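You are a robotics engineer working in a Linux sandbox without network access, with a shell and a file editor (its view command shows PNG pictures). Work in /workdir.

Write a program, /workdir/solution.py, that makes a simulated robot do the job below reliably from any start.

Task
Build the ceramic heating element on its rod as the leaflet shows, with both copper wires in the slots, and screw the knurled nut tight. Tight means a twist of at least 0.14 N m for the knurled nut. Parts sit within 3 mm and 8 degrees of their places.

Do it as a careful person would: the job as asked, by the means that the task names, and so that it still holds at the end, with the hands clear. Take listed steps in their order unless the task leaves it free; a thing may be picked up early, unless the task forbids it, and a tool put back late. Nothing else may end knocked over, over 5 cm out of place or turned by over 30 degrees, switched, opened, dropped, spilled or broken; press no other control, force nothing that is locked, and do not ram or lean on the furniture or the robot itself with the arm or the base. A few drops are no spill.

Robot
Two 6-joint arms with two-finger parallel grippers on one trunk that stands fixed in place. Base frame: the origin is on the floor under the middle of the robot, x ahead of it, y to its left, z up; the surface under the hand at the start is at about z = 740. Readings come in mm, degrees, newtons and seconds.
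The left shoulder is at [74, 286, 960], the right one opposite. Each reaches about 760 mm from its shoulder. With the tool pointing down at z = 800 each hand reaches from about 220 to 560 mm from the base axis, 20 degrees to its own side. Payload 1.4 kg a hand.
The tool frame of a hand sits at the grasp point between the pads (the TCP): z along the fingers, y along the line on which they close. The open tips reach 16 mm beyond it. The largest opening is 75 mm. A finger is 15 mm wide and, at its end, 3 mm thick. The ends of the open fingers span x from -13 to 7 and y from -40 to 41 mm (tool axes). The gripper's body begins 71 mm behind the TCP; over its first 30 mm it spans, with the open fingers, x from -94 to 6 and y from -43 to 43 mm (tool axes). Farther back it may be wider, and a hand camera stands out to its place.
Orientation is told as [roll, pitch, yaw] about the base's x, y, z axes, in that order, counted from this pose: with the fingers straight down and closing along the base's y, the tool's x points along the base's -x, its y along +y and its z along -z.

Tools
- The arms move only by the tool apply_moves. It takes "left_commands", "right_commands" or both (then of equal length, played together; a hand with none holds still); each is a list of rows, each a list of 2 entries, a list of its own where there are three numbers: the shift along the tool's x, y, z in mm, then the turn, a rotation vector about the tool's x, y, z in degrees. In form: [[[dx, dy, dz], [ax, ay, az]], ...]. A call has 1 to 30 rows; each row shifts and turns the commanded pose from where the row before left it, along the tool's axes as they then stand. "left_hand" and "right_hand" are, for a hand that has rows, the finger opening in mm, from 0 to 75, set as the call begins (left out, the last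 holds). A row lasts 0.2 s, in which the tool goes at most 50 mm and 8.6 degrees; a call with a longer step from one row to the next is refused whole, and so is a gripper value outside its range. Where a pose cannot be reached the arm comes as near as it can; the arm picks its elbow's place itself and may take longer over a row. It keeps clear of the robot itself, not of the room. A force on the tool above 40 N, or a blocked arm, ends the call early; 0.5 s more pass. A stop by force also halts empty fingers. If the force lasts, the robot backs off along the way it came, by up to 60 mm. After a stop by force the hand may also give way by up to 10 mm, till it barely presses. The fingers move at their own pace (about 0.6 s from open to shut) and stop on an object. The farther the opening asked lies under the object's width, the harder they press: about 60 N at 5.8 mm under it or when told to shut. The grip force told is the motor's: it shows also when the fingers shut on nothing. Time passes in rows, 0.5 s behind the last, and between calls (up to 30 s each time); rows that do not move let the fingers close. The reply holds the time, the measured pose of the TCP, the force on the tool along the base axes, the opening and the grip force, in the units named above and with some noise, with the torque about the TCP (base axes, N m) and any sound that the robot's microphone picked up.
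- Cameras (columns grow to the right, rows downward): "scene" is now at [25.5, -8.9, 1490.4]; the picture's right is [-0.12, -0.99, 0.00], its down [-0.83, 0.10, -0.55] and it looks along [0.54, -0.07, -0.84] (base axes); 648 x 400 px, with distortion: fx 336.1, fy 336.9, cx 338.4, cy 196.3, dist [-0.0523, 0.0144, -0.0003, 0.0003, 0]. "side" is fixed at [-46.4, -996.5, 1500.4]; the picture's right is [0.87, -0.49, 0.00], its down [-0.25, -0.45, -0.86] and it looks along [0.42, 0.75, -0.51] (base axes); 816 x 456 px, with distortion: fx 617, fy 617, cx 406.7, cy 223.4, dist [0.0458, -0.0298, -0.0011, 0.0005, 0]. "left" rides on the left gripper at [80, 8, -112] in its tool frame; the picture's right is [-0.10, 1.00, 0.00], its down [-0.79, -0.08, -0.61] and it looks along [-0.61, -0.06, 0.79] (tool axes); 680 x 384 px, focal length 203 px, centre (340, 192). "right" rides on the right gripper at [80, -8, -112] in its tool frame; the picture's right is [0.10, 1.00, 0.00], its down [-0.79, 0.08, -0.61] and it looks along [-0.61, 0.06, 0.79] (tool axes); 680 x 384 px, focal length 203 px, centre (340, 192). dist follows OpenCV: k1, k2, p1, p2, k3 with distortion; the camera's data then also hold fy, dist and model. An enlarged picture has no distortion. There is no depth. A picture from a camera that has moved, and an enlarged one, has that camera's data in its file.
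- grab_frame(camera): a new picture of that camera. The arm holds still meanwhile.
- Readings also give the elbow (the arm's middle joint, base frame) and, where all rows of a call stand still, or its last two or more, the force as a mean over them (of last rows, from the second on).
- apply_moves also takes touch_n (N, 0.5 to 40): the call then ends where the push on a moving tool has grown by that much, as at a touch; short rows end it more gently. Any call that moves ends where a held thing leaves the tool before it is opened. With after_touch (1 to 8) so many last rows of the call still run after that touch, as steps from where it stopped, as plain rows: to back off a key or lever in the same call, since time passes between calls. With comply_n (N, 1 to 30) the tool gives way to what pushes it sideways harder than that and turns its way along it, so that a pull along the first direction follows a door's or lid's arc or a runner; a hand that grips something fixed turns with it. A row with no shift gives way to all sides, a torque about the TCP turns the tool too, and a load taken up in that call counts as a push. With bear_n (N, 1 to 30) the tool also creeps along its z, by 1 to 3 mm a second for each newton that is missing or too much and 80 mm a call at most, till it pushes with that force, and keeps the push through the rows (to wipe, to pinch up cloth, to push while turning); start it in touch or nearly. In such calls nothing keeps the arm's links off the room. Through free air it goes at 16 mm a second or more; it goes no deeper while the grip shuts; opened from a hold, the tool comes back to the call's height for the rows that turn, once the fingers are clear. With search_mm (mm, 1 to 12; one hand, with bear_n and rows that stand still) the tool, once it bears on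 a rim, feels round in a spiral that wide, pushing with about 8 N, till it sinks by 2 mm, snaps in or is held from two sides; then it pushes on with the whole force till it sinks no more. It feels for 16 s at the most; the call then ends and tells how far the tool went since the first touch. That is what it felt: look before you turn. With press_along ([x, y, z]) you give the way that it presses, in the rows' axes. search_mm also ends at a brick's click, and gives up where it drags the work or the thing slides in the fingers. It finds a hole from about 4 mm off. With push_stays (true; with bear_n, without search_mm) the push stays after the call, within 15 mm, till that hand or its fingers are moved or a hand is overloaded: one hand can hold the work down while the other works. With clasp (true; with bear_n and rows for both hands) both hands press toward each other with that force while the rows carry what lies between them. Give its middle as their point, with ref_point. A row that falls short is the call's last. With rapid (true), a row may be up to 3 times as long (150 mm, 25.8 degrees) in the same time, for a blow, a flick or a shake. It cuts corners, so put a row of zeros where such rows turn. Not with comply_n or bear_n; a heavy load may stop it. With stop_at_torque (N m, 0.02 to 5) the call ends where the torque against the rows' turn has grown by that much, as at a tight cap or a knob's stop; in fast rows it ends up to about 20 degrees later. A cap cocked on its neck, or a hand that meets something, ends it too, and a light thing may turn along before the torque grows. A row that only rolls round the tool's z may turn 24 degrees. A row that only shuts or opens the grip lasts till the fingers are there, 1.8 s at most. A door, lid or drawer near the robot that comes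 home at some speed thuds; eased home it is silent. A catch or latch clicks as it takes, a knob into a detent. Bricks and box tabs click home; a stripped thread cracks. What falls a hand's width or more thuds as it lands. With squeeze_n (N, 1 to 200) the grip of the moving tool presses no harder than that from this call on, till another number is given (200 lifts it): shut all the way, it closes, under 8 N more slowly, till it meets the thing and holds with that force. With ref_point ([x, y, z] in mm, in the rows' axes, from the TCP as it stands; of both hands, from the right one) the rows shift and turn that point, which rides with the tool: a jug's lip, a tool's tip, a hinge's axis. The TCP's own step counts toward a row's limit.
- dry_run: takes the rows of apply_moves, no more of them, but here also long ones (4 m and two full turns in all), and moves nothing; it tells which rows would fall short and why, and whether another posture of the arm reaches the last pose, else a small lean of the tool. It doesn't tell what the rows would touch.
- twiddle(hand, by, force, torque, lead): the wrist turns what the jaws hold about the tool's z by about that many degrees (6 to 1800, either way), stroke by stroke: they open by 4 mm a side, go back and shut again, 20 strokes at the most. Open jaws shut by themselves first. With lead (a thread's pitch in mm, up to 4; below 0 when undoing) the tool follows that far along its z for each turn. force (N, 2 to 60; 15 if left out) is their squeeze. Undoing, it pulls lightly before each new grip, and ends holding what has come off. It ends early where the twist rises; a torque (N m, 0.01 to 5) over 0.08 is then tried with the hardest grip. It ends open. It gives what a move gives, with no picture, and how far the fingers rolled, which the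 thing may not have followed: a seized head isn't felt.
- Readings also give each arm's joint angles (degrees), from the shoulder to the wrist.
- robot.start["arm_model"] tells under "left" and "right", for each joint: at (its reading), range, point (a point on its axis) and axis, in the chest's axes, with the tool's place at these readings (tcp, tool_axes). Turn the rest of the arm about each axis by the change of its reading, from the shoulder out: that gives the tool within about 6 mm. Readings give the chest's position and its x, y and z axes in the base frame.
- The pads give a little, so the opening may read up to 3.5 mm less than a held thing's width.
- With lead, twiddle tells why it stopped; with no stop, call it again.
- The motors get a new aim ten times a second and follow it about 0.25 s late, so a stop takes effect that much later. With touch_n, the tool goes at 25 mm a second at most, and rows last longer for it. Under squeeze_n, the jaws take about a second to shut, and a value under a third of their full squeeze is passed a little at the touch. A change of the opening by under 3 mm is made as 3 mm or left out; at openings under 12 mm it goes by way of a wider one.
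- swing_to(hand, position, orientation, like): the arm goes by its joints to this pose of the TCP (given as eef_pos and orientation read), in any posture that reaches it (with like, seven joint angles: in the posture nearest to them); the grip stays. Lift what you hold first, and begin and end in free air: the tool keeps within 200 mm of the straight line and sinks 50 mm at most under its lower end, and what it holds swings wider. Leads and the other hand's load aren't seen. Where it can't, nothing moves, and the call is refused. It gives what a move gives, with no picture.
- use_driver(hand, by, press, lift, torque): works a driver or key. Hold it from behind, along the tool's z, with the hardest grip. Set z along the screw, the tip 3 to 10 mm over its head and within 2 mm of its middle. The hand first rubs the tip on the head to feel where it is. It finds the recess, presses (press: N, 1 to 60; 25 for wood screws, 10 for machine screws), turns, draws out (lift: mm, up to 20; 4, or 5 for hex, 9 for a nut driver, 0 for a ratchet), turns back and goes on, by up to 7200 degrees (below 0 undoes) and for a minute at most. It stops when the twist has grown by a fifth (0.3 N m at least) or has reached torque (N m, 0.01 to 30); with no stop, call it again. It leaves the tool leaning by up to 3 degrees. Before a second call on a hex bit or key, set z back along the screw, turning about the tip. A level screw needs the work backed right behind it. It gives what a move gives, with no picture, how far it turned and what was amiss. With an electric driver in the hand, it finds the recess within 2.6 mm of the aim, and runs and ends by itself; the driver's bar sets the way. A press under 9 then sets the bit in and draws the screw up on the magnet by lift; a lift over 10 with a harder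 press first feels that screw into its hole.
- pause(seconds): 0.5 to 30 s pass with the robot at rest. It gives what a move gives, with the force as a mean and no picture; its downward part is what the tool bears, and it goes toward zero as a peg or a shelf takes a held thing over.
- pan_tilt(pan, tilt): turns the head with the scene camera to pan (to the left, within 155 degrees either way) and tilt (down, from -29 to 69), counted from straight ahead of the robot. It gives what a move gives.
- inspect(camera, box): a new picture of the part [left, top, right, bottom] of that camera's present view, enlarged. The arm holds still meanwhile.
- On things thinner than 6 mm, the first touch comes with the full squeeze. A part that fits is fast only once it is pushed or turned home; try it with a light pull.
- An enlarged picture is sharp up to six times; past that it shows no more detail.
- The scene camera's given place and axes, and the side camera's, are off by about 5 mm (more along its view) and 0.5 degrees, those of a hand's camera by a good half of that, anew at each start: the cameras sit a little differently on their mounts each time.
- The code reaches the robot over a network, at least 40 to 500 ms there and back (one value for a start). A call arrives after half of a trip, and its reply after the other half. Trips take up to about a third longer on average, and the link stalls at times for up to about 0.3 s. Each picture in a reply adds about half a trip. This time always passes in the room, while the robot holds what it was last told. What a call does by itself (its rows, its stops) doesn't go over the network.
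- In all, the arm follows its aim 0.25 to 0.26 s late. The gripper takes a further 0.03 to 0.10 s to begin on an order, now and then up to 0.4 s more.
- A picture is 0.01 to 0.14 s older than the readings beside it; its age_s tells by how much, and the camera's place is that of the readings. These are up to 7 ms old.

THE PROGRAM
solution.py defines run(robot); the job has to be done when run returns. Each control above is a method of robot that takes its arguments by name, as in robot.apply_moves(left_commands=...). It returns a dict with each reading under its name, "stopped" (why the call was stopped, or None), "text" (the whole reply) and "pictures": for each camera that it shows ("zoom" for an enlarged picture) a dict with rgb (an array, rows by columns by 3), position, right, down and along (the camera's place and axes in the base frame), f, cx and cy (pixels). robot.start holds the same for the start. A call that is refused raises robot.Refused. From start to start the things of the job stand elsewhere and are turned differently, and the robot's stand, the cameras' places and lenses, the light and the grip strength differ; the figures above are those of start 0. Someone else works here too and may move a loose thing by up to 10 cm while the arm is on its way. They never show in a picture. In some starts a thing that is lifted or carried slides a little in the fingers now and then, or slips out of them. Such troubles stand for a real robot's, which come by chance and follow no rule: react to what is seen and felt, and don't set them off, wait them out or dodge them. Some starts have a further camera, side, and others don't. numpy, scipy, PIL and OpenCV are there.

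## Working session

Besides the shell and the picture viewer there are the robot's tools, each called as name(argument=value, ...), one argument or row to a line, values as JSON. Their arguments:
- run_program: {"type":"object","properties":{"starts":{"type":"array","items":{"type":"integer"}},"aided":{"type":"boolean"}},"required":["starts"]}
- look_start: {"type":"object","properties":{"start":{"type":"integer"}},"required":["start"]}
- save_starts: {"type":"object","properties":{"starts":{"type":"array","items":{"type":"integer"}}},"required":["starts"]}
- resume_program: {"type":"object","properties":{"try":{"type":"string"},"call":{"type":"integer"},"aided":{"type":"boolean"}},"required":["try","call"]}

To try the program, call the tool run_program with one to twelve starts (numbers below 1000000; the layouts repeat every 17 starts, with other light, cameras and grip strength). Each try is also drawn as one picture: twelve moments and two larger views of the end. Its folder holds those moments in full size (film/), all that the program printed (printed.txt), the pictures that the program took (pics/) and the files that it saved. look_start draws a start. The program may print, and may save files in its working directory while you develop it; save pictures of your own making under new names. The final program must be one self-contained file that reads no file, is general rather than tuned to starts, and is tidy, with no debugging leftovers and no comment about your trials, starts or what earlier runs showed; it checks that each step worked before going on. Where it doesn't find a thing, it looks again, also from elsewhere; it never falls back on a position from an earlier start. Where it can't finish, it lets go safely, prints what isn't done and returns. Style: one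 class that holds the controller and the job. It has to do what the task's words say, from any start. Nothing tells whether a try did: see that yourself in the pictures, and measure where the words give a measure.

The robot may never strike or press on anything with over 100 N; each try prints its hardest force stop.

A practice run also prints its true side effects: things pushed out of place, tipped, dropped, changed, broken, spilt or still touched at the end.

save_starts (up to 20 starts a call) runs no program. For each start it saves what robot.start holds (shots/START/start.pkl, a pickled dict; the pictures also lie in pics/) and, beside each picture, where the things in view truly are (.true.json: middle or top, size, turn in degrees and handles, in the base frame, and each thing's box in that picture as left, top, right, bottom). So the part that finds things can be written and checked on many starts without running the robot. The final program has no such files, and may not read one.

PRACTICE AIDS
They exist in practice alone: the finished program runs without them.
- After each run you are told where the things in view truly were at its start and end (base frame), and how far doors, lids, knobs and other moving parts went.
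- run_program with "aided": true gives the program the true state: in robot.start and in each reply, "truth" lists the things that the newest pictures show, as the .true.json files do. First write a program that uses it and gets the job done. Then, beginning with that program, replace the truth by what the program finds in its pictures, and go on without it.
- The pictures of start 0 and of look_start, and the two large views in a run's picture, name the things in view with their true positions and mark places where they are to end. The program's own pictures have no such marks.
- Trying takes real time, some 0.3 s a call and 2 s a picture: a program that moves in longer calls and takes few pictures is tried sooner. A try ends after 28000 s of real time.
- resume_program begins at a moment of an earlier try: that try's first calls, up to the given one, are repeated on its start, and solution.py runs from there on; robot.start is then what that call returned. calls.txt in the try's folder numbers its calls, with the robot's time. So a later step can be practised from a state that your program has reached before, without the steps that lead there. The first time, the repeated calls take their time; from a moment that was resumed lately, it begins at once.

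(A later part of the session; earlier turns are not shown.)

View /workdir/pics/m1.png

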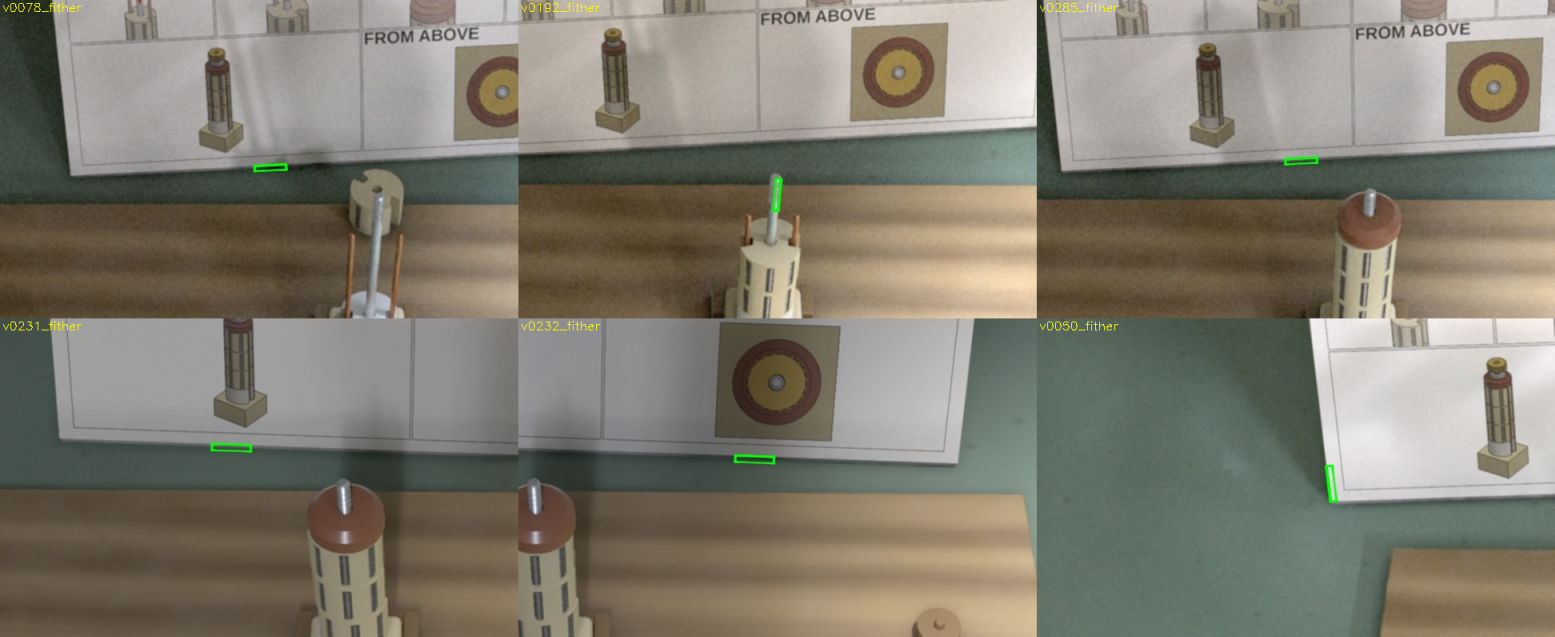

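```bash
cd /workdir && awk '/^\[279 /,/^\[420 /' runs/026_start9/out.txt | grep -v found | cut -c1-220; echo; awk '/^\[252 /,/^\[380 /' runs/026_start12/out.txt | cut -c1-220
```

```text
[279 469s] PLAN knurled nut [ 451. -236.  753.] right direct yaw -9 lean 24 cost 1.2 [ 5.  0. 13.] 1.2
[281 474s] sight r ed nut 30 sc 0.66 ag 0.65 [-8.4  1.7 -4.8 -0.9  1.7  1.2] grip [ 27.6 -11.9  60.9] gap 45.9 [(466, -231, 749, -84, 32)]
[284 479s] sight r ed nut 6 sc 0.69 ag 0.60 [ 3.6 -0.7  0.4 -0.4 -0.2 -0.1] grip [ 5.1  1.6 22. ] gap 45.9 [(466, -231, 749, -84, 32)]
[291 504s]   settle 7 True [ 1.2  0.8  2.6  0.2 -0.4  0. ]
[292 504s] sight r ed nut 6 sc 0.70 ag 0.62 [ 1.   0.2 -0.  -0.2  0.   0.1] grip [ 6.  -1.6 15.4] gap 45.6 [(466, -231, 749, -84, 32)]
[299 530s]   settle 7 True [ 0.4  0.6  2.6  0.1 -0.1 -0.1]
[300 530s] sight r ed nut 6 sc 0.71 ag 0.62 [-0.2 -0.4  0.1 -0.  -0.  -0. ] grip [ 6.1 -1.8 15. ] gap 45.9 [(466, -231, 749, -84, 32)]
[307 555s]   settle 7 True [ 0.8  0.6  2.5 -0.1  0.  -0. ]
[308 555s] sight r ed nut 6 sc 0.71 ag 0.60 [ 0.1 -0.2 -0.2 -0.1 -0.  -0. ] grip [ 5.9 -1.9 15.2] gap 45.6 [(466, -231, 749, -84, 32)]
[315 581s]   settle 7 True [ 1.   0.2  2.6  0.1  0.1 -0. ]
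[318 585s] sight r ed nut 8 sc 0.65 ag 0.59 [ 0.8  1.7  3.3 -3.6 -2.4 -0.8] grip [ 5.9  0.5 12.1] gap 22.8 [(450, -234, 783, -92, 28)]
  !! stopped 319 apply_moves stopped in row 14 (right hand): the held thing left the tool; the commanded pose is now the measured one
  !! sound 319 heard: thud
Setback: stopped in row 14 (right hand): the held thing left the tool; the commanded pose is now the measured one
[324 596s] SEAT knurled nut 0.06 off 8.0 [-6.2 -0.3 -5.1 -1.5  6.5 -0. ] [(511, 10, 764, -70, 90)] [(520, 50, 833, -90, 0)]
[324 596s] STEP 6 1
[366 612s] SURVEY [(' nut', 475, -17, 765)]
[367 612s] PLAN knurled nut [475. -17. 765.] right REGRASP yaw 99 lean 46 cost 9.6 [ 3. -0. 13.] 2.0
[369 624s] sight r ed nut 30 sc 0.64 ag 0.69 [10.2 17.8  0.8 -0.2 -0.1 -1.4] grip [ 31.1 -11.1  59.1] gap 45.9 [(511, 10, 764, -70, 90)]
[373 630s] sight r ed nut 6 sc 0.62 ag 0.56 [ 3.3  2.3  1.2 -0.7 -0.1 -0.7] grip [ -2.2 -10.3  13. ] gap 45.9 [(510, 10, 764, 9, 90)]
[380 656s]   settle 7 False [-4.7 -0.8 -2.8 -0.2  0.6 -0.1]
[381 656s] sight r ed nut 6 sc 0.57 ag 0.53 [ 1.  -0.3  1.2 -0.  -0.  -0.1] grip [ 0.2 -6.3  9.8] gap 45.9 [(510, 10, 764, -83, 90)]
[388 681s]   settle 7 False [-5.6 -0.  -0.7  0.   0.9  0. ]
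[389 681s] sight r ed nut 6 sc 0.58 ag 0.56 [ 0.1 -0.3  0.2 -0.3 -0.   0.3] grip [ 3.1 -5.9 11.6] gap 45.9 [(510, 10, 764, -117, 90)]
[396 706s]   settle 7 False [-5.9  0.2 -1.8  0.   1.  -0.1]
[397 706s] sight r ed nut 6 sc 0.56 ag 0.54 [-0.4  0.1  0.2 -0.1  0.   0.4] grip [ 2.2 -5.9 11.2] gap 45.9 [(510, 10, 764, -113, 90)]
[404 732s]   settle 7 False [-5.7  0.5 -0.9  0.1  0.7 -0.1]
[407 736s] sight r ed nut 8 sc 0.53 ag 0.52 [-6.6  1.  -3.7 -1.3 -0.3 -0.9] grip [ 3.   0.6 15.1] gap 23.1 [(514, 11, 811, -3, 89)]
[407 736s] SET DOWN
  !! stopped 408 apply_moves stopped in row 16 (right hand): the held thing left the tool; the commanded pose is now the measured one
  !! sound 408 heard: thud
Setback: stopped in row 16 (right hand): the held thing left the tool; the commanded pose is now the measured one
[413 748s] SEAT knurled nut 0.06 off 7.7 [-5.8  1.3 -4.8  2.9  5.6  0. ] [(570, -120, 759, -49, 180)] [(520, 51, 833, -90, 0)]
[413 748s] STEP 6 2
[418 748s] SURVEY [(' nut', 556, -127, 759)]
[419 748s] PLAN knurled nut [ 556. -127.  759.] right direct yaw 73 lean 46 cost 0.5 [ 5.  0. 13.] 1.2
[421 756s] sight r ed nut 30 sc 0.56 ag 0.60 [ -10.4    8.8    1.3  -47.  -168.2    0. ] grip [30.3 11.6 51.8] gap 47.7 [(570, -120, 759, -49, 180)]
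[422 756s] PLAN knurled nut [ 545. -118.  759.] left REGRASP yaw -27 lean 50 cost 29.7 [ 4.  0. 13.] 2.9
[425 769s] sight l ed nut 30 sc 0.66 ag 0.62 [ 12.1 -13.9   0.9  -1.   -0.6  -0. ] grip [ 35.6 -12.4  54.8] gap 45.0 [(570, -120, 759, -49, 180)]
[428 774s] sight l ed nut 6 sc 0.50 ag 0.48 [-1.7 -1.1  2.4  1.   1.  -0. ] grip [12.8 -8.9 10.5] gap 45.0 [(570, -120, 759, -49, 180)]
[432 789s]   settle 4 True [0.2 0.6 0.1 0.  0.1 0.1]
[433 789s] sight l ed nut 6 sc 0.54 ag 0.53 [-0.5  0.2 -0.2  0.5  0.5 -0. ] grip [ 4.  -1.  12.8] gap 45.0 [(570, -120, 759, -49, 180)]
[436 793s] sight l ed nut 8 sc 0.52 ag 0.55 [ 2.7 -2.7 -1.1  1.4  1.5 -0. ] grip [ 2.4 -2.2 16.3] gap 24.6 [(567, -118, 798, -49, 178)]
[436 793s] SET DOWN
[443 804s]   lower [26.5  6. ] False [467.6 274.9 775.3] lag 6.7 [-1.7, -0.6, 1.1]
[448 811s] SEAT knurled nut 0.06 off 7.6 [-5.8  1.2 -4.8  2.3  5.8  0.1] [(480, 277, 764, -4, 90)] [(520, 51, 833, -90, 0)]
[448 811s] STEP 6 3
[454 811s] SURVEY [(' nut', 471, 266, 765)]
[455 811s] PLAN knurled nut [471. 266. 765.] left REGRASP yaw 87 lean 46 cost 9.8 [ 3.  0. 13.] 3.4
[457 820s] sight l ed nut 30 sc 0.59 ag 0.61 [-9.8 -0.7  1.6  1.  -0.1  0.6] grip [38.5  9.1 41.2] gap 45.0 [(480, 277, 764, -4, 90)]
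[460 825s] sight l ed nut 6 sc 0.55 ag 0.56 [ 1.6  1.1 -1.  -1.4  0.1 -0.9] grip [ 9.4 -5.2 24.2] gap 45.0 [(480, 277, 764, -4, 90)]
[462 832s]   settle 2 True [ 0.5  0.2  1.5 -0.1 -0.   0.1]
[463 832s] sight l ed nut 6 sc 0.56 ag 0.61 [ 0.6  0.  -0.1 -0.2  0.  -0.2] grip [ 3.9 -0.3 13.9] gap 45.0 [(480, 277, 764, -4, 90)]
[466 837s] sight l ed nut 8 sc 0.56 ag 0.58 [ 1.7 -0.6  0.2  0.5 -0.1 -0.4] grip [ 4.  -2.1 13.4] gap 22.8 [(479, 277, 811, -4, 90)]
[466 837s] SET DOWN
[472 846s]   lower [25.5  6. ] False [467.  272.7 770.5] lag 5.3 [-2.1, 0.6, 2.7]
[477 852s] SEAT knurled nut 0.06 off 7.6 [-5.8  1.2 -4.8  2.9  5.7  0.1] [(484, 275, 759, -49, 0)] [(520, 51, 833, -90, 0)]
[477 852s] STEP 6 4
[484 852s] SURVEY [(' nut', 476, 265, 759)]
[485 852s] PLAN knurled nut [476. 265. 759.] left direct yaw -21 lean 46 cost 0.5 [ 5.  0. 13.] 0.8
[487 859s] sight l ed nut 30 sc 0.71 ag 0.66 [-6.8 -4.4 -4.1  0.2  0.9  0. ] grip [ 46.  -12.8  44.4] gap 45.0 [(484, 275, 759, -49, 0)]
[490 864s] sight l ed nut 6 sc 0.74 ag 0.66 [ 0.1  1.   0.5  0.4  0.1 -0. ] grip [10.2  1.7 17.6] gap 45.0 [(484, 275, 759, -49, 0)]
[491 868s]   settle 1 True [-0.8 -0.1 -0.1  0.1 -0.   0.1]
[492 868s] sight l ed nut 6 sc 0.75 ag 0.67 [-0.2 -0.2  0.2  0.1  0.  -0. ] grip [ 4.5 -0.  13.3] gap 45.0 [(484, 275, 759, -49, 0)]
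[495 872s] sight l ed nut 8 sc 0.73 ag 0.64 [-1.1 -1.8  0.3 -0.8  0.3  0. ] grip [ 4.6 -2.1 12.9] gap 24.6 [(478, 273, 806, -50, 1)]
[497 876s] sight l ed nut 8 sc 0.70 ag 0.65 [ 0.2 -0.  -0.1  0.   0.   0. ] grip [ 4.4 -2.1 13.1] gap 24.6 [(520, 56, 951, -28, 1)]
[498 876s]   rod fit 0.55 [-0.   0.6 -0.5  0.9  1.7  5. ]
[501 887s]   settle 2 True [ 0.3  1.3 -2.8  0.1  0.3  0.1]
[502 887s] sight l ed nut 8 sc 0.72 ag 0.65 [-0.1  0.   0.  -0.   0.   0. ] grip [ 4.5 -2.1 13. ] gap 24.6 [(519, 51, 929, -23, 1)]
[503 887s]   rod fit 0.5 [1.6 1.9 0.  1.2 1.9 2.4]
[504 887s]   rod fit 0.58 [ 1.5 -0.3 -0.5  0.9  2.1  1.6]
[504 887s]   tip moved [-0.1 -2.2 -0.6] az 8 err(fwd,left,up) [-1.3  1.  -0.2] (520, 51, 833, -90, 0)
[507 900s]   settle 3 True [ 0.2 -0.4 -0.4  0.   0.  -0.1]
[509 902s] sight l ed nut 8 sc 0.74 ag 0.66 [ 0.4 -0.1 -0.1 -0.8 -2.2 -0. ] grip [ 4.2 -2.2 13.4] gap 24.6 [(520, 50, 914, -27, 0)]
[510 904s]   twist load -60
[512 907s] sight l ed nut 8 sc 0.72 ag 0.71 [-0.  -0.   0.1 -0.7 -0.   0. ] grip [ 4.2 -2.2 13.3] gap 24.6 [(521, 50, 914, -87, 0)]
[512 907s] ENTER knurled nut True [ 1.4 -0.6 -8. ]
[514 910s] ALIGN left [-0.8  0.1  0.3] [-17.4 -11.2   1.5]
[516 913s] SEAT knurled nut 0.81 off 5.6 [ 4.2  1.9  3.2 -0.8  1.   0.1] [(520, 50, 914, -87, 0)] [(520, 50, 833, -90, 0)]
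[516 913s] STEP 7 0
[518 919s] sight l ed nut 24 sc 0.72 ag 0.66 [0.2 0.9 2.6 0.9 1.4 0. ] grip [36.  -2.  37.7] gap 45.0 [(520, 50, 914, -87, 0)]
[520 924s]   settle 1 True [ 0.6  0.2  1.2 -0.1 -0.3  0.1]
[522 927s] sight l ed nut 12 sc 0.79 ag 0.70 [-0.9 -1.  -7.4 -0.5  0.4  0. ] grip [ 9.  -1.1 17.1] gap 45.0 [(520, 50, 914, -87, 0)]
[522 927s]   nut [ 0.9  1.1  7.6  0.4 -0.6  0. ] gap 6.03 Mz 0.01
[524 930s] sight l ed nut 12 sc 0.77 ag 0.65 [-0.8 -3.4 -6.9  0.6  0.8 -0. ] grip [10.3 -3.3 14.7] gap 45.0 [(520, 50, 914, -87, 0)]
[524 930s]   nut [ 0.6  3.6  6.9 -0.5 -0.8  0. ] gap 6.07 Mz -0.02
[525 934s]   settle 1 True [-0.8  1.2  1.4  0.  -0.2  0.1]
[529 940s] sight l ed nut 12 sc 0.82 ag 0.74 [-1.  -3.  -1.2 -0.5 -0.2  0. ] grip [ 3.3 -1.7 14.1] gap 45.6 [(520, 50, 913, 178, 0)]
[529 940s]   nut [ 1.   3.1  1.4  0.5 -0.   0. ] gap 5.77 Mz 0.03
[531 944s] sight l ed nut 12 sc 0.74 ag 0.64 [ 0.6 -2.7 -2.9  0.6  0.6 -0. ] grip [ 6.4 -2.4 12.8] gap 45.6 [(520, 50, 913, 178, 0)]
[531 944s]   nut [-0.4  2.3  2.7 -0.5 -0.6  0. ] gap 6.34 Mz -0.03
[532 947s]   settle 1 True [-0.1  0.2  1.2 -0.1 -0.1 -0.2]
[536 954s] sight l ed nut 12 sc 0.77 ag 0.68 [-1.7 -1.5 -1.2 -0.4 -0.2  0. ] grip [ 4.2 -2.2 12.8] gap 45.6 [(520, 50, 913, 84, 0)]
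[536 954s]   nut [ 1.8  1.7  1.1  0.4 -0.1  0. ] gap 5.58 Mz 0.0
[538 957s] sight l ed nut 12 sc 0.75 ag 0.66 [-0.9 -0.1 -1.4  0.2  0.3 -0. ] grip [ 5.9  0.1 11.4] gap 45.6 [(520, 50, 913, 84, 0)]
[538 957s]   nut [ 1.   0.2  1.3 -0.2 -0.3  0. ] gap 5.96 Mz 0.0
[542 964s] sight l ed nut 12 sc 0.80 ag 0.69 [-0.5  1.2 -0.7  0.3 -0.2 -0. ] grip [ 5.7 -0.4 10.8] gap 45.6 [(520, 50, 913, -11, 0)]
[542 964s]   nut [ 0.7 -1.1  0.8 -0.3 -0.1  0. ] gap 5.35 Mz 0.03
[544 967s] sight l ed nut 12 sc 0.77 ag 0.64 [-1.1 -0.6 -0.3  0.4  0.2 -0. ] grip [ 4.9 -0.3 10.2] gap 45.6 [(520, 50, 913, -11, 0)]
[544 967s]   nut [ 1.   0.7 -0.2 -0.2 -0.1  0. ] gap 5.76 Mz 0.0
[548 974s] sight l ed nut 12 sc 0.81 ag 0.69 [ 0.7 -0.2  0.5 -0.2 -0.2  0. ] grip [ 3.6  0.6 11.1] gap 46.2 [(520, 50, 912, -107, 0)]
[548 974s]   nut [-0.7  0.2 -0.5  0.1 -0.   0. ] gap 4.88 Mz 0.02
[550 978s] sight l ed nut 12 sc 0.75 ag 0.64 [ 0.1  0.7 -1.6  0.1 -0.  -0. ] grip [ 5.   0.6 12.6] gap 46.2 [(520, 50, 912, -107, 0)]
[550 978s]   nut [-0.2 -0.7  1.5 -0.1  0.1  0. ] gap 5.51 Mz -0.03
[554 985s] sight l ed nut 12 sc 0.79 ag 0.73 [-0.3  0.1 -0.7 -0.3  0.1  0. ] grip [ 4.7 -0.3 11.7] gap 46.2 [(520, 50, 912, 152, 0)]
[554 985s]   nut [ 0.3  0.1  0.7  0.3 -0.4  0. ] gap 4.64 Mz -0.01
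[556 988s] sight l ed nut 12 sc 0.77 ag 0.67 [-0.2 -0.1 -0.8  0.1  0.  -0. ] grip [ 5.  -0.1 11.7] gap 46.2 [(520, 50, 912, 152, 0)]
[556 988s]   nut [ 0.2  0.2  0.9 -0.  -0.   0. ] gap 4.96 Mz 0.0
[560 995s] sight l ed nut 12 sc 0.79 ag 0.71 [-1.7  0.3 -1.1 -0.1 -0.2  0. ] grip [ 5.2 -1.5 11.6] gap 46.2 [(520, 50, 912, 59, 0)]
[560 995s]   nut [ 1.5 -0.   1.   0.1 -0.  -0. ] gap 4.4 Mz 0.01
[562 999s] sight l ed nut 12 sc 0.77 ag 0.64 [-0.1 -0.1 -0.4 -0.   0.1  0. ] grip [ 4.3 -0.1 11.2] gap 46.2 [(520, 50, 912, 59, 0)]
[562 999s]   nut [ 0.   0.1  0.   0.1 -0.1  0. ] gap 4.59 Mz -0.04
[566 1006s] sight l ed nut 12 sc 0.78 ag 0.71 [ 1.3 -0.4  0.3 -0.3 -0.5  0. ] grip [ 3.6  1.  11.4] gap 46.2 [(520, 50, 912, -31, 0)]
[566 1006s]   nut [-1.1  0.4 -0.3  0.3  0.3  0. ] gap 4.1 Mz -0.02
[568 1009s] sight l ed nut 12 sc 0.79 ag 0.65 [ 0.3 -0.8  0.2 -0.  -0.1 -0. ] grip [ 4.1 -0.6 11.2] gap 46.2 [(520, 50, 912, -31, 0)]
[568 1009s]   nut [-0.3  0.6 -0.   0.  -0.   0. ] gap 4.28 Mz -0.01
[572 1016s] sight l ed nut 12 sc 0.77 ag 0.67 [-1.5  0.5  0.7 -0.2  0.   0. ] grip [ 4.8 -1.  10.4] gap 46.2 [(520, 50, 911, -121, 0)]
[572 1016s]   nut [ 1.2 -0.7 -0.2  0.1 -0.2  0. ] gap 4.15 Mz 0.04
[574 1020s] sight l ed nut 12 sc 0.76 ag 0.68 [ 0.5  0.7 -0.9  0.1 -0.2 -0. ] grip [ 4.1  0.6 12.3] gap 46.2 [(520, 50, 911, -121, 0)]
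[574 1020s]   nut [-0.6 -0.8  0.7  0.   0.2  0. ] gap 4.01 Mz 0.03
[578 1027s] sight l ed nut 12 sc 0.78 ag 0.67 [ 1.4 -0.1  0.1 -0.1 -0.3  0. ] grip [ 4.   1.2 11.5] gap 46.2 [(520, 50, 911, 149, 0)]
[578 1027s]   nut [-1.3  0.1  0.   0.   0.1  0. ] gap 3.77 Mz 0.01
[580 1030s] sight l ed nut 12 sc 0.74 ag 0.63 [-0.1 -0.4 -0.5  0.   0.  -0. ] grip [ 4.8 -0.3 11.1] gap 46.2 [(520, 50, 911, 149, 0)]
[580 1030s]   nut [ 0.3  0.5  0.4  0.  -0.1  0. ] gap 4.03 Mz 0.01
[584 1037s] sight l ed nut 12 sc 0.79 ag 0.74 [ 0.4 -0.1 -2.  -0.1 -0.1  0. ] grip [ 5.6  0.5 12.7] gap 46.2 [(520, 50, 911, 59, 0)]
[584 1037s]   nut [-0.5  0.1  2.1  0.  -0.2  0. ] gap 3.33 Mz 0.0
[586 1041s] sight l ed nut 12 sc 0.77 ag 0.67 [-0.2 -0.  -0.7  0.1 -0.  -0. ] grip [ 4.5  0.3 11.4] gap 46.2 [(520, 50, 911, 59, 0)]
[586 1041s]   nut [ 0.2 -0.3  0.4 -0.1  0.1  0. ] gap 3.75 Mz -0.02
[590 1047s] sight l ed nut 12 sc 0.77 ag 0.66 [-0.8  1.6 -0.   0.2 -0.4 -0. ] grip [ 5.3 -0.5 10.2] gap 46.2 [(520, 50, 911, -31, 0)]
[590 1047s]   nut [ 0.9 -1.3  0.1 -0.3  0.1  0. ] gap 3.36 Mz 0.04
[592 1051s] sight l ed nut 12 sc 0.77 ag 0.64 [-0.6 -0.1 -0.8  0.1  0.2 -0. ] grip [ 4.9  0.3 11.1] gap 46.2 [(520, 50, 911, -31, 0)]
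[592 1051s]   nut [ 0.6 -0.1  0.5 -0.1 -0.2  0. ] gap 3.37 Mz 0.0
[596 1058s] sight l ed nut 12 sc 0.79 ag 0.68 [ 0.3 -0.2 -0.4 -0.  -0.2  0. ] grip [ 4.3  0.2 11.6] gap 46.2 [(520, 50, 910, -121, 0)]
[596 1058s]   nut [-0.3  0.2  0.3 -0.  -0.   0. ] gap 2.93 Mz 0.04
[598 1061s] sight l ed nut 12 sc 0.77 ag 0.64 [ 0.5 -0.6  0.2 -0.1 -0.2 -0. ] grip [ 3.9 -0.7 11.1] gap 46.2 [(520, 50, 910, -121, 0)]
[598 1061s]   nut [-0.4  0.6 -0.2  0.2  0.2  0. ] gap 3.12 Mz -0.06
[602 1068s] sight l ed nut 12 sc 0.78 ag 0.67 [ 0.  -0.3  0.1  0.  -0.  -0. ] grip [ 3.7 -0.1 11.6] gap 46.2 [(520, 50, 910, 149, 0)]
[602 1068s]   nut [-0.1  0.7 -0.1 -0.1 -0.2  0. ] gap 2.68 Mz 0.03
[604 1072s] sight l ed nut 12 sc 0.77 ag 0.63 [ 0.4 -0.4 -0.3  0.1  0.1 -0. ] grip [ 4.  -0.5 11.5] gap 46.2 [(520, 50, 910, 149, 0)]
[604 1072s]   nut [-0.5  0.4  0.  -0.  -0.1  0. ] gap 2.96 Mz -0.05
[608 1078s] sight l ed nut 12 sc 0.78 ag 0.68 [ 0.3  0.7 -1.   0.  -0.5 -0. ] grip [ 5.   0.2 11.3] gap 46.2 [(520, 50, 910, 59, 0)]
[608 1078s]   nut [-0.1 -0.5  0.6 -0.1  0.3  0. ] gap 2.39 Mz -0.04
[610 1082s] sight l ed nut 12 sc 0.78 ag 0.63 [-0.7  0.1 -0.5  0.1  0.  -0. ] grip [ 4.7  0.5 11.2] gap 46.2 [(520, 50, 910, 59, 0)]
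[610 1082s]   nut [ 0.5 -0.4  0.3 -0.  -0.   0. ] gap 2.81 Mz -0.02
[614 1089s] sight l ed nut 12 sc 0.78 ag 0.67 [ 0.7  0.3 -0.6  0.2 -0.5 -0. ] grip [ 4.9  0.9 11.4] gap 46.2 [(520, 50, 910, -32, 0)]
[614 1089s]   nut [-0.8 -0.5  0.7 -0.2  0.3  0. ] gap 2.3 Mz 0.0
[616 1092s] sight l ed nut 12 sc 0.75 ag 0.64 [ 0.4 -0.7 -1.3 -0.  -0.1 -0. ] grip [ 4.6  0.1 12. ] gap 46.2 [(520, 50, 910, -32, 0)]
[616 1092s]   nut [-0.3 -0.2  0.8  0.2  0.1  0. ] gap 2.42 Mz -0.01
[620 1099s] sight l ed nut 12 sc 0.79 ag 0.66 [ 0.3 -0.1 -0.7  0.1 -0.1 -0. ] grip [ 4.7  0.3 11.8] gap 46.2 [(520, 50, 909, -121, 0)]
[620 1099s]   nut [-0.3  0.   0.8 -0.2 -0.1  0. ] gap 2.0 Mz -0.01
[622 1103s] sight l ed nut 12 sc 0.74 ag 0.61 [ 0.1 -0.1 -0.   0.  -0.  -0. ] grip [ 4.   0.  11.1] gap 46.2 [(520, 50, 909, -121, 0)]
[622 1103s]   nut [-0.1 -0.1 -0.2  0.1  0.   0. ] gap 2.24 Mz -0.01
[626 1110s] sight l ed nut 12 sc 0.77 ag 0.68 [-1.1 -0.3  0.1 -0.4 -0.   0. ] grip [ 4.1 -1.1 11.1] gap 46.2 [(520, 50, 909, 149, 0)]
[626 1110s]   nut [ 1.   0.3 -0.2  0.3 -0.2  0. ] gap 1.66 Mz 0.02
[628 1113s] sight l ed nut 12 sc 0.76 ag 0.64 [-0.4  0.6 -2.1  0.3  0.  -0. ] grip [ 5.6  0.2 12.6] gap 46.2 [(520, 50, 909, 149, 0)]
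[628 1113s]   nut [ 0.  -0.2  1.9 -0.3  0.   0. ] gap 1.98 Mz 0.01
[632 1120s] sight l ed nut 12 sc 0.79 ag 0.69 [-0.   0.8 -1.   0.2 -0.4 -0. ] grip [ 5.4  0.3 11.4] gap 46.2 [(520, 50, 909, 58, 0)]
< truncated lines 158-247 >
... ed nut 12 sc 0.54 ag 0.35 [ 0.6 -0.2 -0.6 -0.  -0.2  0. ] grip [ 4.2 -0.9 12.1] gap 45.6 [(520, 100, 913, -7, 180)]
[371 680s]   nut [-1.   0.6  0.5  0.2  0.3 -0. ] gap 1.77 Mz -0.02
[375 688s] sight l ed nut 12 sc 0.54 ag 0.36 [-0.3 -1.4  2.7 -0.4 -0.  -0. ] grip [ 1.1 -0.6 10.2] gap 46.3 [(520, 100, 913, -103, 180)]
[375 688s]   nut [ 0.2  1.4 -3.   0.3  0.1 -0. ] gap 1.79 Mz 0.01
[377 692s] sight l ed nut 12 sc 0.54 ag 0.32 [-1.   0.4 -1.1  0.   0.2 -0. ] grip [ 5.2  0.9 11.4] gap 46.3 [(520, 100, 913, -103, 180)]
[377 692s]   nut [ 0.8 -0.5  0.9  0.1 -0.2  0. ] gap 1.67 Mz 0.01
[381 699s] sight l ed nut 12 sc 0.57 ag 0.41 [-0.5  1.   0.3 -0.3  0.2 -0. ] grip [ 4.4 -0.4 10. ] gap 46.1 [(520, 100, 912, 156, 180)]
[381 699s]   nut [ 0.7 -0.8 -0.6  0.2 -0.1 -0. ] gap 1.09 Mz -0.01
[383 702s] sight l ed nut 12 sc 0.53 ag 0.32 [ 0.2 -0.8  0.4 -0.1  0.  -0. ] grip [ 4.2 -0.8 11.2] gap 46.1 [(520, 100, 912, 156, 180)]
[383 702s]   nut [-0.3  0.8 -0.1  0.2 -0.1 -0. ] gap 1.4 Mz -0.03
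[408 732s] TWIST 0.01 friction 0.06 [0.01, 0.01, 0.03, 0.05, 0.05, 0.07, 0.03, 0.06, 0.06, 0.05, 0.04, 0.06, 0.05, 0.01, 0.06, 0.01, 0.03, 0.0, 0.05, 0.03, 0.03, 0.04, 0.04, 0.01, 0.04]
[410 733s] sight l ed nut 12 sc 0.55 ag 0.38 [ 1.1  0.3  0.4  0.  -0.5  0. ] grip [ 3.8  1.1 11. ] gap 45.8 [(520, 99, 912, 62, 180)]
[410 733s]   nut [-1.1 -0.2 -0.4 -0.   0.6 -0. ] gap 1.09 Mz 0.02
[412 737s] sight l ed nut 12 sc 0.55 ag 0.36 [-0.  -0.5 -0.3  0.3 -0.1  0. ] grip [ 4.7  0.1 11.3] gap 45.8 [(520, 99, 912, 62, 180)]
[412 737s]   nut [ 0.2  0.1  0.4 -0.3  0.   0. ] gap 0.92 Mz -0.03
[437 768s] TWIST 0.04 friction 0.06 [-0.01, 0.04, 0.0, 0.01, 0.01, 0.04, 0.04, 0.06, 0.06, 0.07, 0.02, 0.03, 0.05, 0.04, 0.04, 0.04, 0.02, 0.0, 0.05, 0.03, 0.06, 0.06, 0.05, 0.1, 0.05]
[439 769s] sight l ed nut 12 sc 0.55 ag 0.39 [-0.1  1.   0.6 -0.1 -0.1  0. ] grip [ 4.1  0.3 10.4] gap 45.8 [(520, 99, 912, -28, 180)]
[439 769s]   nut [-0.1 -0.6 -0.6  0.   0.1 -0. ] gap 1.0 Mz 0.02
[441 773s] sight l ed nut 12 sc 0.55 ag 0.37 [ 0.1 -0.4 -0.7  0.1 -0.1  0. ] grip [ 4.6 -0.4 11.9] gap 45.8 [(520, 99, 912, -28, 180)]
[441 773s]   nut [-0.4  0.3  0.8 -0.   0.2 -0. ] gap 0.86 Mz -0.04
[466 802s] TWIST 0.02 friction 0.06 [-0.02, 0.07, 0.08, 0.08, 0.04, 0.06, 0.06, 0.01, 0.04, 0.06, 0.0, 0.04, 0.04, 0.04, 0.03, 0.02, 0.03, 0.06, 0.05, 0.08, 0.02, 0.02, 0.05, 0.04, 0.06]
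[468 803s] sight l ed nut 12 sc 0.55 ag 0.41 [-1.5 -0.8 -0.6 -0.4  0.5 -0. ] grip [ 4.4 -1.9 12.1] gap 45.8 [(520, 99, 912, -118, 180)]
[468 803s]   nut [ 1.6  1.1  0.8  0.3 -0.4  0. ] gap 0.52 Mz -0.01
[470 807s] sight l ed nut 12 sc 0.54 ag 0.39 [ 0.2  0.9 -0.4  0.2 -0.1  0. ] grip [ 4.7  1.1 12.2] gap 45.8 [(520, 99, 912, -118, 180)]
[470 807s]   nut [ 0.  -1.1  1.1 -0.2  0.1  0. ] gap 0.53 Mz -0.05
[495 837s] TWIST 0.01 friction 0.06 [-0.02, 0.04, 0.01, 0.03, 0.04, 0.06, 0.07, 0.05, 0.05, 0.05, 0.03, 0.06, 0.03, 0.03, 0.03, 0.06, 0.05, 0.05, 0.03, 0.03, 0.05, 0.06, 0.05, 0.05, 0.01]
[497 838s] sight l ed nut 12 sc 0.56 ag 0.42 [ 1.3  1.2 -0.3  0.2 -0.1  0. ] grip [ 5.1  1.8 10.7] gap 45.8 [(520, 99, 911, 152, 180)]
[497 838s]   nut [-1.4 -1.4  0.3 -0.2  0.1 -0. ] gap 0.24 Mz 0.02
[499 842s] sight l ed nut 12 sc 0.51 ag 0.36 [-0.9  0.7 -0.1  0.1  0.2 -0. ] grip [4.5 0.6 9.9] gap 45.8 [(520, 99, 911, 152, 180)]
[499 842s]   nut [ 1.3 -0.2 -0.6  0.1  0.1  0. ] gap 0.49 Mz 0.0
[524 872s] TWIST 0.01 friction 0.06 [-0.01, 0.06, 0.04, 0.06, 0.03, 0.07, 0.02, 0.06, 0.04, 0.06, 0.04, 0.04, 0.05, 0.04, 0.03, 0.05, 0.05, 0.01, 0.03, 0.04, 0.03, 0.04, 0.05, 0.02, 0.02]
[526 873s] sight l ed nut 12 sc 0.54 ag 0.40 [ 0.3  0.6  1.2  0.1  0.2 -0. ] grip [ 3.7  0.2 10. ] gap 45.8 [(520, 99, 911, 62, 180)]
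[526 873s]   nut [ 0.  -0.6 -1.2 -0.1 -0.2 -0. ] gap -0.04 Mz 0.0
[528 877s] sight l ed nut 12 sc 0.53 ag 0.38 [-0.3 -0.2 -0.5  0.7 -1.4  0.1] grip [ 4.8 -0.3 11.2] gap 45.8 [(520, 99, 911, 62, 180)]
[528 877s]   nut [ 0.2  0.4  0.4 -0.7  1.4 -0. ] gap 0.5 Mz -0.02
[553 906s] TWIST 0.03 friction 0.06 [-0.01, 0.01, 0.03, 0.02, 0.07, 0.06, 0.05, 0.03, 0.04, 0.04, 0.03, 0.02, 0.04, 0.03, 0.04, 0.04, -0.02, 0.04, 0.03, 0.02, 0.03, -0.02, 0.09, 0.06, 0.03]
[555 908s] sight l ed nut 12 sc 0.58 ag 0.43 [-0.8  1.3 -1.2  0.2  0.3 -0. ] grip [ 6.3 -0.5 10.9] gap 45.8 [(521, 99, 911, -28, 180)]
[555 908s]   nut [ 0.9 -1.3  1.4 -0.2 -0.3 -0. ] gap -0.29 Mz 0.03
[557 911s] sight l ed nut 12 sc 0.55 ag 0.37 [-0.2 -0.4  0.4 -0.1  1.1 -0.1] grip [ 4.2 -0.1 11.2] gap 45.8 [(521, 99, 911, -28, 180)]
[557 911s]   nut [-0.1  0.1  0.1  0.3 -1.2 -0. ] gap -0.17 Mz -0.01
[582 941s] TWIST 0.04 friction 0.06 [-0.07, 0.02, 0.08, 0.05, 0.1, 0.04, 0.0, 0.04, 0.05, 0.06, 0.06, 0.05, 0.07, 0.01, 0.03, 0.04, 0.01, 0.01, 0.02, 0.03, 0.03, 0.04, 0.06, 0.06, 0.03]
[584 942s] sight l ed nut 12 sc 0.54 ag 0.39 [ 1.  -0.4  0.1 -0.2 -0.4  0. ] grip [ 3.8  0.6 12. ] gap 45.8 [(521, 99, 911, -118, 180)]
[584 942s]   nut [-0.9  0.7  0.2  0.1  0.4 -0. ] gap -0.46 Mz 0.02
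[586 946s] sight l ed nut 12 sc 0.53 ag 0.34 [-0.   0.2  0.2 -0.1  0.7 -0. ] grip [ 4.2 -0.3 11.4] gap 45.8 [(521, 99, 911, -118, 180)]
[586 946s]   nut [-0.3  0.2  0.1  0.3 -0.8  0. ] gap -0.34 Mz -0.02
[611 976s] TWIST 0.02 friction 0.06 [-0.01, 0.03, 0.08, 0.05, 0.06, 0.04, 0.08, 0.08, 0.05, -0.02, 0.06, 0.02, 0.05, 0.04, -0.02, 0.05, 0.04, 0.03, 0.08, 0.05, 0.05, 0.02, 0.03, 0.05, 0.02]
[613 977s] sight l ed nut 12 sc 0.54 ag 0.38 [ 1.2  0.1  0.6  0.1  0.2 -0. ] grip [ 3.7  1.4 11.1] gap 45.8 [(521, 99, 910, 152, 180)]
[613 977s]   nut [-1.5 -0.1 -0.5 -0.1 -0.1 -0. ] gap -0.77 Mz 0.01
[615 981s] sight l ed nut 12 sc 0.51 ag 0.34 [ 0.9 -0.3 -0.2  0.3  0.2 -0. ] grip [ 3.7 -1.1 12.1] gap 45.8 [(521, 99, 910, 152, 180)]
[615 981s]   nut [-1.3  0.6  0.2 -0.1 -0.1  0. ] gap -0.68 Mz -0.04
[640 1011s] TWIST 0.03 friction 0.06 [-0.02, 0.06, 0.04, 0.05, 0.03, 0.07, 0.03, 0.04, 0.02, 0.09, 0.08, 0.03, 0.07, 0.07, 0.05, 0.03, 0.03, 0.02, 0.07, 0.03, 0.04, 0.07, 0.04, 0.03, 0.05]
[642 1012s] sight l ed nut 12 sc 0.54 ag 0.38 [ 0.3 -1.  -0.2 -0.1 -0.1  0. ] grip [ 3.5 -0.3 12.4] gap 45.8 [(521, 99, 910, 62, 180)]
[642 1012s]   nut [-0.1  1.4  0.2 -0.   0.1 -0. ] gap -1.1 Mz 0.02
[644 1016s] sight l ed nut 12 sc 0.53 ag 0.37 [-0.6  0.3 -0.9  0.1  0.  -0. ] grip [ 5.4  0.4 11.7] gap 45.8 [(521, 99, 910, 62, 180)]
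[644 1016s]   nut [ 0.5 -0.1  1.2 -0.  -0.   0. ] gap -0.86 Mz 0.0
[669 1046s] TWIST 0.02 friction 0.06 [-0.07, 0.0, 0.06, 0.05, 0.05, 0.08, 0.01, 0.03, 0.06, 0.03, 0.0, 0.04, 0.04, 0.07, -0.02, 0.02, 0.03, 0.01, 0.06, 0.0, 0.06, 0.03, 0.02, 0.06, 0.03]
[671 1047s] sight l ed nut 12 sc 0.56 ag 0.40 [-0.1 -1.1  0.7 -0.1 -0.  -0. ] grip [ 2.9 -0.5 11.9] gap 45.8 [(521, 99, 910, -28, 180)]
[671 1047s]   nut [ 0.   1.5 -0.5  0.   0.  -0. ] gap -1.39 Mz 0.02
[673 1051s] sight l ed nut 12 sc 0.57 ag 0.38 [ 0.8 -0.5  1.5  0.4 -0.1  0. ] grip [ 3.3 -1.  10.8] gap 45.8 [(521, 99, 910, -28, 180)]
[673 1051s]   nut [-0.7  0.7 -1.  -0.2  0.   0. ] gap -1.16 Mz -0.06
[698 1081s] TWIST 0.03 friction 0.06 [0.01, 0.03, 0.04, 0.06, 0.05, 0.05, 0.04, 0.04, 0.04, 0.05, 0.09, 0.01, 0.07, 0.06, 0.02, 0.04, 0.04, 0.05, 0.04, 0.08, 0.05, 0.04, 0.03, 0.06, 0.03]
[700 1082s] sight l ed nut 12 sc 0.56 ag 0.39 [ 0.8 -0.   0.1  0.2 -0.1  0. ] grip [ 3.8  0.7 11.4] gap 45.8 [(521, 99, 910, -118, 180)]
[700 1082s]   nut [-0.8  0.2 -0.2 -0.2  0.1 -0. ] gap -1.59 Mz 0.02
[702 1086s] sight l ed nut 12 sc 0.56 ag 0.38 [-0.6 -0.9 -1.5  0.5  0.2 -0. ] grip [ 5.3  0.2 11.7] gap 45.8 [(521, 99, 910, -118, 180)]
[702 1086s]   nut [ 0.4  0.   1.1 -0.3 -0.2  0. ] gap -1.39 Mz 0.01
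[727 1116s] TWIST 0.04 friction 0.06 [-0.02, 0.05, 0.06, 0.06, 0.08, 0.07, 0.02, 0.02, 0.1, 0.08, 0.05, 0.04, 0.04, 0.05, 0.07, 0.04, 0.02, 0.04, 0.07, 0.06, 0.05, 0.01, 0.07, 0.03, 0.02]
[729 1117s] sight l ed nut 12 sc 0.58 ag 0.44 [-1.   0.  -0.9  0.2  0.3 -0. ] grip [ 5.2 -1.  11.8] gap 45.8 [(521, 99, 909, 153, 180)]
[729 1117s]   nut [ 1.   0.1  1.1 -0.2 -0.3  0. ] gap -1.98 Mz 0.02
[731 1121s] sight l ed nut 12 sc 0.57 ag 0.38 [-0.2  1.6  0.   0.1  0.2 -0. ] grip [ 3.8  1.5 11.4] gap 45.8 [(521, 99, 909, 153, 180)]
[731 1121s]   nut [ 0.1 -1.6 -0.  -0.  -0.1 -0. ] gap -1.69 Mz -0.01
[756 1151s] TWIST 0.02 friction 0.06 [-0.01, 0.02, 0.08, 0.05, 0.07, 0.06, 0.06, 0.01, 0.05, 0.04, 0.07, 0.04, 0.06, 0.05, 0.03, 0.05, 0.02, 0.05, 0.03, 0.06, 0.06, 0.02, 0.07, 0.06, 0.05]
[758 1152s] sight l ed nut 12 sc 0.57 ag 0.45 [0.2 0.7 0.2 0.1 0.  0. ] grip [ 4.5  0.2 10.4] gap 45.8 [(521, 99, 909, 62, 180)]
[758 1152s]   nut [ 0.  -0.8 -0.3 -0.2  0.  -0. ] gap -2.04 Mz 0.01
[760 1156s] sight l ed nut 12 sc 0.53 ag 0.36 [ 0.  -1.3  0.1  0.  -0.3  0. ] grip [ 4.3 -1.6 11.1] gap 45.8 [(521, 99, 909, 62, 180)]
[760 1156s]   nut [-0.5  1.5 -0.1  0.1  0.3 -0. ] gap -1.96 Mz -0.03
[785 1185s] TWIST 0.01 friction 0.06 [0.01, 0.03, 0.07, 0.06, 0.06, 0.03, 0.06, 0.07, 0.01, 0.02, 0.04, 0.03, 0.03, 0.03, 0.03, 0.02, 0.05, 0.06, 0.06, 0.01, 0.04, 0.05, 0.07, 0.06, 0.03]
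[787 1186s] sight l ed nut 12 sc 0.56 ag 0.42 [-1.6 -0.1  0.2 -0.2  0.2 -0. ] grip [ 4.3 -1.7 10.8] gap 45.8 [(521, 98, 909, -28, 180)]
[787 1186s]   nut [ 1.7  0.2 -0.2  0.2 -0.2  0. ] gap -2.42 Mz 0.04
[789 1190s] sight l ed nut 12 sc 0.54 ag 0.34 [ 0.9  0.6 -0.6  0.4  0.1  0. ] grip [ 4.1  0.1 12.6] gap 45.8 [(521, 98, 909, -28, 180)]
[789 1190s]   nut [-1.  -0.5  0.9 -0.3 -0.1 -0. ] gap -2.23 Mz -0.01
[814 1220s] TWIST 0.03 friction 0.06 [-0.03, -0.01, 0.06, 0.03, 0.07, 0.09, -0.01, 0.09, 0.03, 0.04, 0.03, 0.07, 0.04, 0.05, 0.06, 0.04, 0.07, 0.02, 0.04, 0.0, 0.07, 0.07, 0.01, 0.07, 0.05]
[816 1222s] sight l ed nut 12 sc 0.52 ag 0.42 [ 2.  -0.9 -1.4 -0.3 -0.3  0. ] grip [ 4.3  1.6 13.3] gap 45.8 [(521, 99, 909, -118, 180)]
[816 1222s]   nut [-2.1  1.   1.5  0.3  0.4 -0. ] gap -2.58 Mz 0.03
[818 1225s] sight l ed nut 12 sc 0.51 ag 0.35 [ 0.2  0.6  0.   0.4 -0.5  0. ] grip [ 4.3  0.3 11.8] gap 45.8 [(521, 99, 909, -118, 180)]
[818 1225s]   nut [-0.3 -0.4  0.5 -0.2  0.5  0. ] gap -2.56 Mz 0.0
[843 1255s] TWIST 0.03 friction 0.06 [-0.02, 0.01, 0.03, 0.07, 0.06, 0.09, 0.02, 0.04, 0.05, 0.05, 0.06, 0.08, 0.04, 0.09, 0.06, 0.06, 0.04, 0.06, 0.02, 0.0, 0.04, 0.04, 0.07, 0.04, 0.05]
[845 1256s] sight l ed nut 12 sc 0.54 ag 0.37 [-0.4  0.8 -0.1  0.1  0.1 -0. ] grip [ 4.7 -0.3 10.9] gap 45.8 [(521, 98, 908, 153, 180)]
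[845 1256s]   nut [ 0.4 -0.4  0.2 -0.  -0.  -0. ] gap -2.93 Mz 0.03
[847 1260s] sight l ed nut 12 sc 0.52 ag 0.30 [ 0.3  0.1  0.1  0.2 -0.2  0. ] grip [ 3.9  0.1 11.2] gap 45.8 [(521, 98, 908, 153, 180)]
[847 1260s]   nut [-0.1 -0.2 -0.2  0.   0.1  0. ] gap -2.7 Mz -0.06
[872 1290s] TWIST 0.01 friction 0.06 [-0.01, -0.01, 0.04, 0.06, 0.03, 0.07, 0.04, 0.05, 0.05, 0.03, 0.06, 0.05, 0.03, 0.03, 0.01, 0.02, 0.04, 0.06, 0.06, 0.01, 0.07, 0.04, 0.04, 0.01, 0.07]
[874 1292s] sight l ed nut 12 sc 0.51 ag 0.33 [ 0.6 -0.6 -0.2  0.1  0.1 -0. ] grip [ 4.   0.2 12.1] gap 45.8 [(521, 98, 908, 62, 180)]
[874 1292s]   nut [-0.4  0.8  0.4 -0.1 -0.  -0. ] gap -3.18 Mz 0.03
[876 1295s] sight l ed nut 12 sc 0.39 ag 0.33 [-2.4 -0.9  1.9 -0.1 -0.3  0. ] grip [ 4.6 -0.2  8.1] gap 45.8 [(521, 98, 908, 62, 180)]
Setback: the knurled nut is not where it was
[882 1305s] SEAT knurled nut 0.71 off 1.8 [ 0.9 -1.6 -0.   0.4  0.4 -0.1] [(521, 98, 908, 62, 180)] [(521, 98, 833, -90, 0)]
[882 1305s] STEP 7 1
Setback: the right hand fell short
[888 1319s] SEAT knurled nut 0.7 off 1.8 [ 0.8 -1.7  0.1 -0.1  0.1 -0.1] [(521, 98, 908, 62, 180)] [(521, 98, 833, -90, 0)]
[888 1319s] STEP 7 2
[890 1323s] sight l ed nut 24 sc 0.55 ag 0.54 [  4.   -8.3 -13.6  -3.3  -0.8  -0. ] grip [ 47.3 -10.2  53.9] gap 45.8 [(521, 98, 908, 62, 180)]
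[892 1330s]   settle 1 True [-0.4 -0.3  0.6 -0.8 -0.4 -0.6]
[894 1333s] sight l ed nut 12 sc 0.55 ag 0.36 [-1.6 14.9  2.8  0.5 -0.8  0.1] grip [11.3  3.2 -1.8] gap 45.8 [(521, 98, 908, 62, 180)]
[894 1333s]   nut [  1.4 -14.8  -2.9  -0.5   0.9  -0. ] gap -2.92 Mz 0.03
[896 1336s] sight l ed nut 12 sc 0.54 ag 0.30 [ 0.   1.5 -1.7  0.6  0.4 -0. ] grip [ 5.2  1.1 13.1] gap 45.8 [(521, 98, 908, 62, 180)]
[896 1336s]   nut [-0.2 -1.1  2.1 -0.5 -0.3 -0. ] gap -2.79 Mz -0.03
[921 1366s] TWIST 0.05 friction 0.03 [0.0, 0.07, 0.04, 0.05, 0.07, 0.04, 0.05, 0.05, 0.08, 0.04, 0.06, 0.05, 0.02, 0.06, 0.07, 0.04, 0.03, 0.04, 0.05, 0.0, 0.07, 0.05, 0.05, 0.03, 0.03]
[923 1367s] sight l ed nut 12 sc 0.55 ag 0.34 [ 0.2  3.1  1.7  0.4 -0.5  0. ] grip [4.8 0.9 8. ] gap 45.8 [(521, 99, 908, -27, 180)]
[923 1367s]   nut [ 0.  -3.  -1.6 -0.4  0.5 -0. ] gap -3.19 Mz 0.02
[925 1371s] sight l ed nut 12 sc 0.53 ag 0.33 [-0.1  0.2 -1.4  0.6  0.   0. ] grip [ 5.5 -0.3 12.8] gap 45.8 [(521, 99, 908, -27, 180)]
[925 1371s]   nut [-0.4  0.3  2.  -0.5 -0.1  0. ] gap -3.05 Mz -0.04
[950 1401s] TWIST 0.22 friction 0.03 [-0.06, -0.03, 0.03, 0.06, 0.06, 0.08, 0.01, 0.05, 0.05, 0.06, 0.04, 0.04, 0.08, 0.03, 0.05, 0.04, 0.04, 0.03, 0.02, 0.09, 0.11, 0.1, 0.06, 0.18, 0.25]
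[952 1402s] sight l ed nut 12 sc 0.56 ag 0.38 [-1.6 -1.5 -0.5 -0.3 -0.1 -0. ] grip [ 4.2 -1.9 12.3] gap 45.6 [(521, 99, 908, -116, 180)]
[952 1402s]   nut [ 1.6  1.4  0.7  0.3  0.1 -0. ] gap -3.5 Mz 0.0
[954 1406s] sight l ed nut 12 sc 0.42 ag 0.39 [-8.8 -0.8  2.8  2.4 -3.3  0.3] grip [8.1 2.4 2.8] gap 45.6 [(521, 99, 908, -116, 180)]
[954 1406s]   nut [ 9.   0.9 -2.9 -2.3  3.2 -0. ] gap 4.81 Mz -0.04
[956 1414s]   settle 2 True [ 0.1  0.3 -1.1 -0.1  0.1 -0.1]
[962 1421s] TWIST 0.42 friction 0.03 [0.04, 0.2, 0.25, 0.3, 0.3, 0.45]
[964 1422s] sight l ed nut 12 sc 0.37 ag 0.26 [ 5.1  2.9  1.2 -0.9 -1.2 -0. ] grip [-0.1  2.5 14.4] gap 45.5 [(521, 99, 908, -124, 180)]
Setback: the knurled nut is not where it was
[970 1432s] SEAT knurled nut 0.68 off 1.5 [ 0.2 -1.5  0.  -0.   0.3 -0.1] [(521, 99, 908, -124, 180)] [(521, 99, 833, -91, 0)]
[970 1432s] STEP 7 3
Setback: the right hand fell short
[976 1446s] SEAT knurled nut 0.67 off 1.4 [ 0.3 -1.4 -0.1  0.4  0.3 -0.1] [(521, 99, 908, -124, 180)] [(521, 99, 833, -91, 0)]
[976 1446s] STEP 7 4
[978 1450s] sight l ed nut 24 sc 0.56 ag 0.51 [  2.5  -8.5 -13.5  -3.3  -0.4  -0. ] grip [ 48.8 -11.8  52.6] gap 46.0 [(521, 99, 908, -124, 180)]
[981 1460s]   settle 2 True [-0.2  0.2 -1.   0.1  0.1 -0.1]
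[983 1463s] sight l ed nut 12 sc 0.50 ag 0.38 [ 1.2 15.7  3.1 -0.  -1.3  0.1] grip [11.5  5.7 -1.5] gap 46.0 [(521, 99, 908, -124, 180)]
[983 1463s]   nut [ -0.9 -15.5  -2.7   0.    1.4  -0. ] gap -3.19 Mz 0.02
[985 1467s] sight l ed nut 12 sc 0.56 ag 0.34 [ 0.3  1.4 -2.5  0.3  0.2 -0. ] grip [ 5.6  1.2 13.9] gap 46.0 [(521, 99, 908, -124, 180)]
[985 1467s]   nut [-0.5 -1.3  3.  -0.2 -0.2  0. ] gap -3.14 Mz -0.01
[987 1475s]   settle 2 True [-0.8  0.8 -0.5  0.1  0.2  0.1]
[992 1481s] TWIST 0.36 friction 0.02 [-0.02, 0.13, -0.01, 0.07, 0.38]
[994 1482s] sight l ed nut 12 sc 0.53 ag 0.27 [ 1.4  0.7  2.   0.1 -0.5  0. ] grip [ 1.7  0.5 11. ] gap 45.6 [(521, 99, 908, -124, 180)]
[994 1482s]   nut [-1.5 -0.9 -1.9 -0.   0.5 -0. ] gap -3.19 Mz 0.03
[997 1488s] SEAT knurled nut 0.71 off 1.5 [ 0.4 -1.4 -0.1  0.7  0.3 -0.1] [(521, 99, 908, -124, 180)] [(521, 99, 833, -91, 0)]
The element is built and its nut is tight.
[997 1488s] END
```

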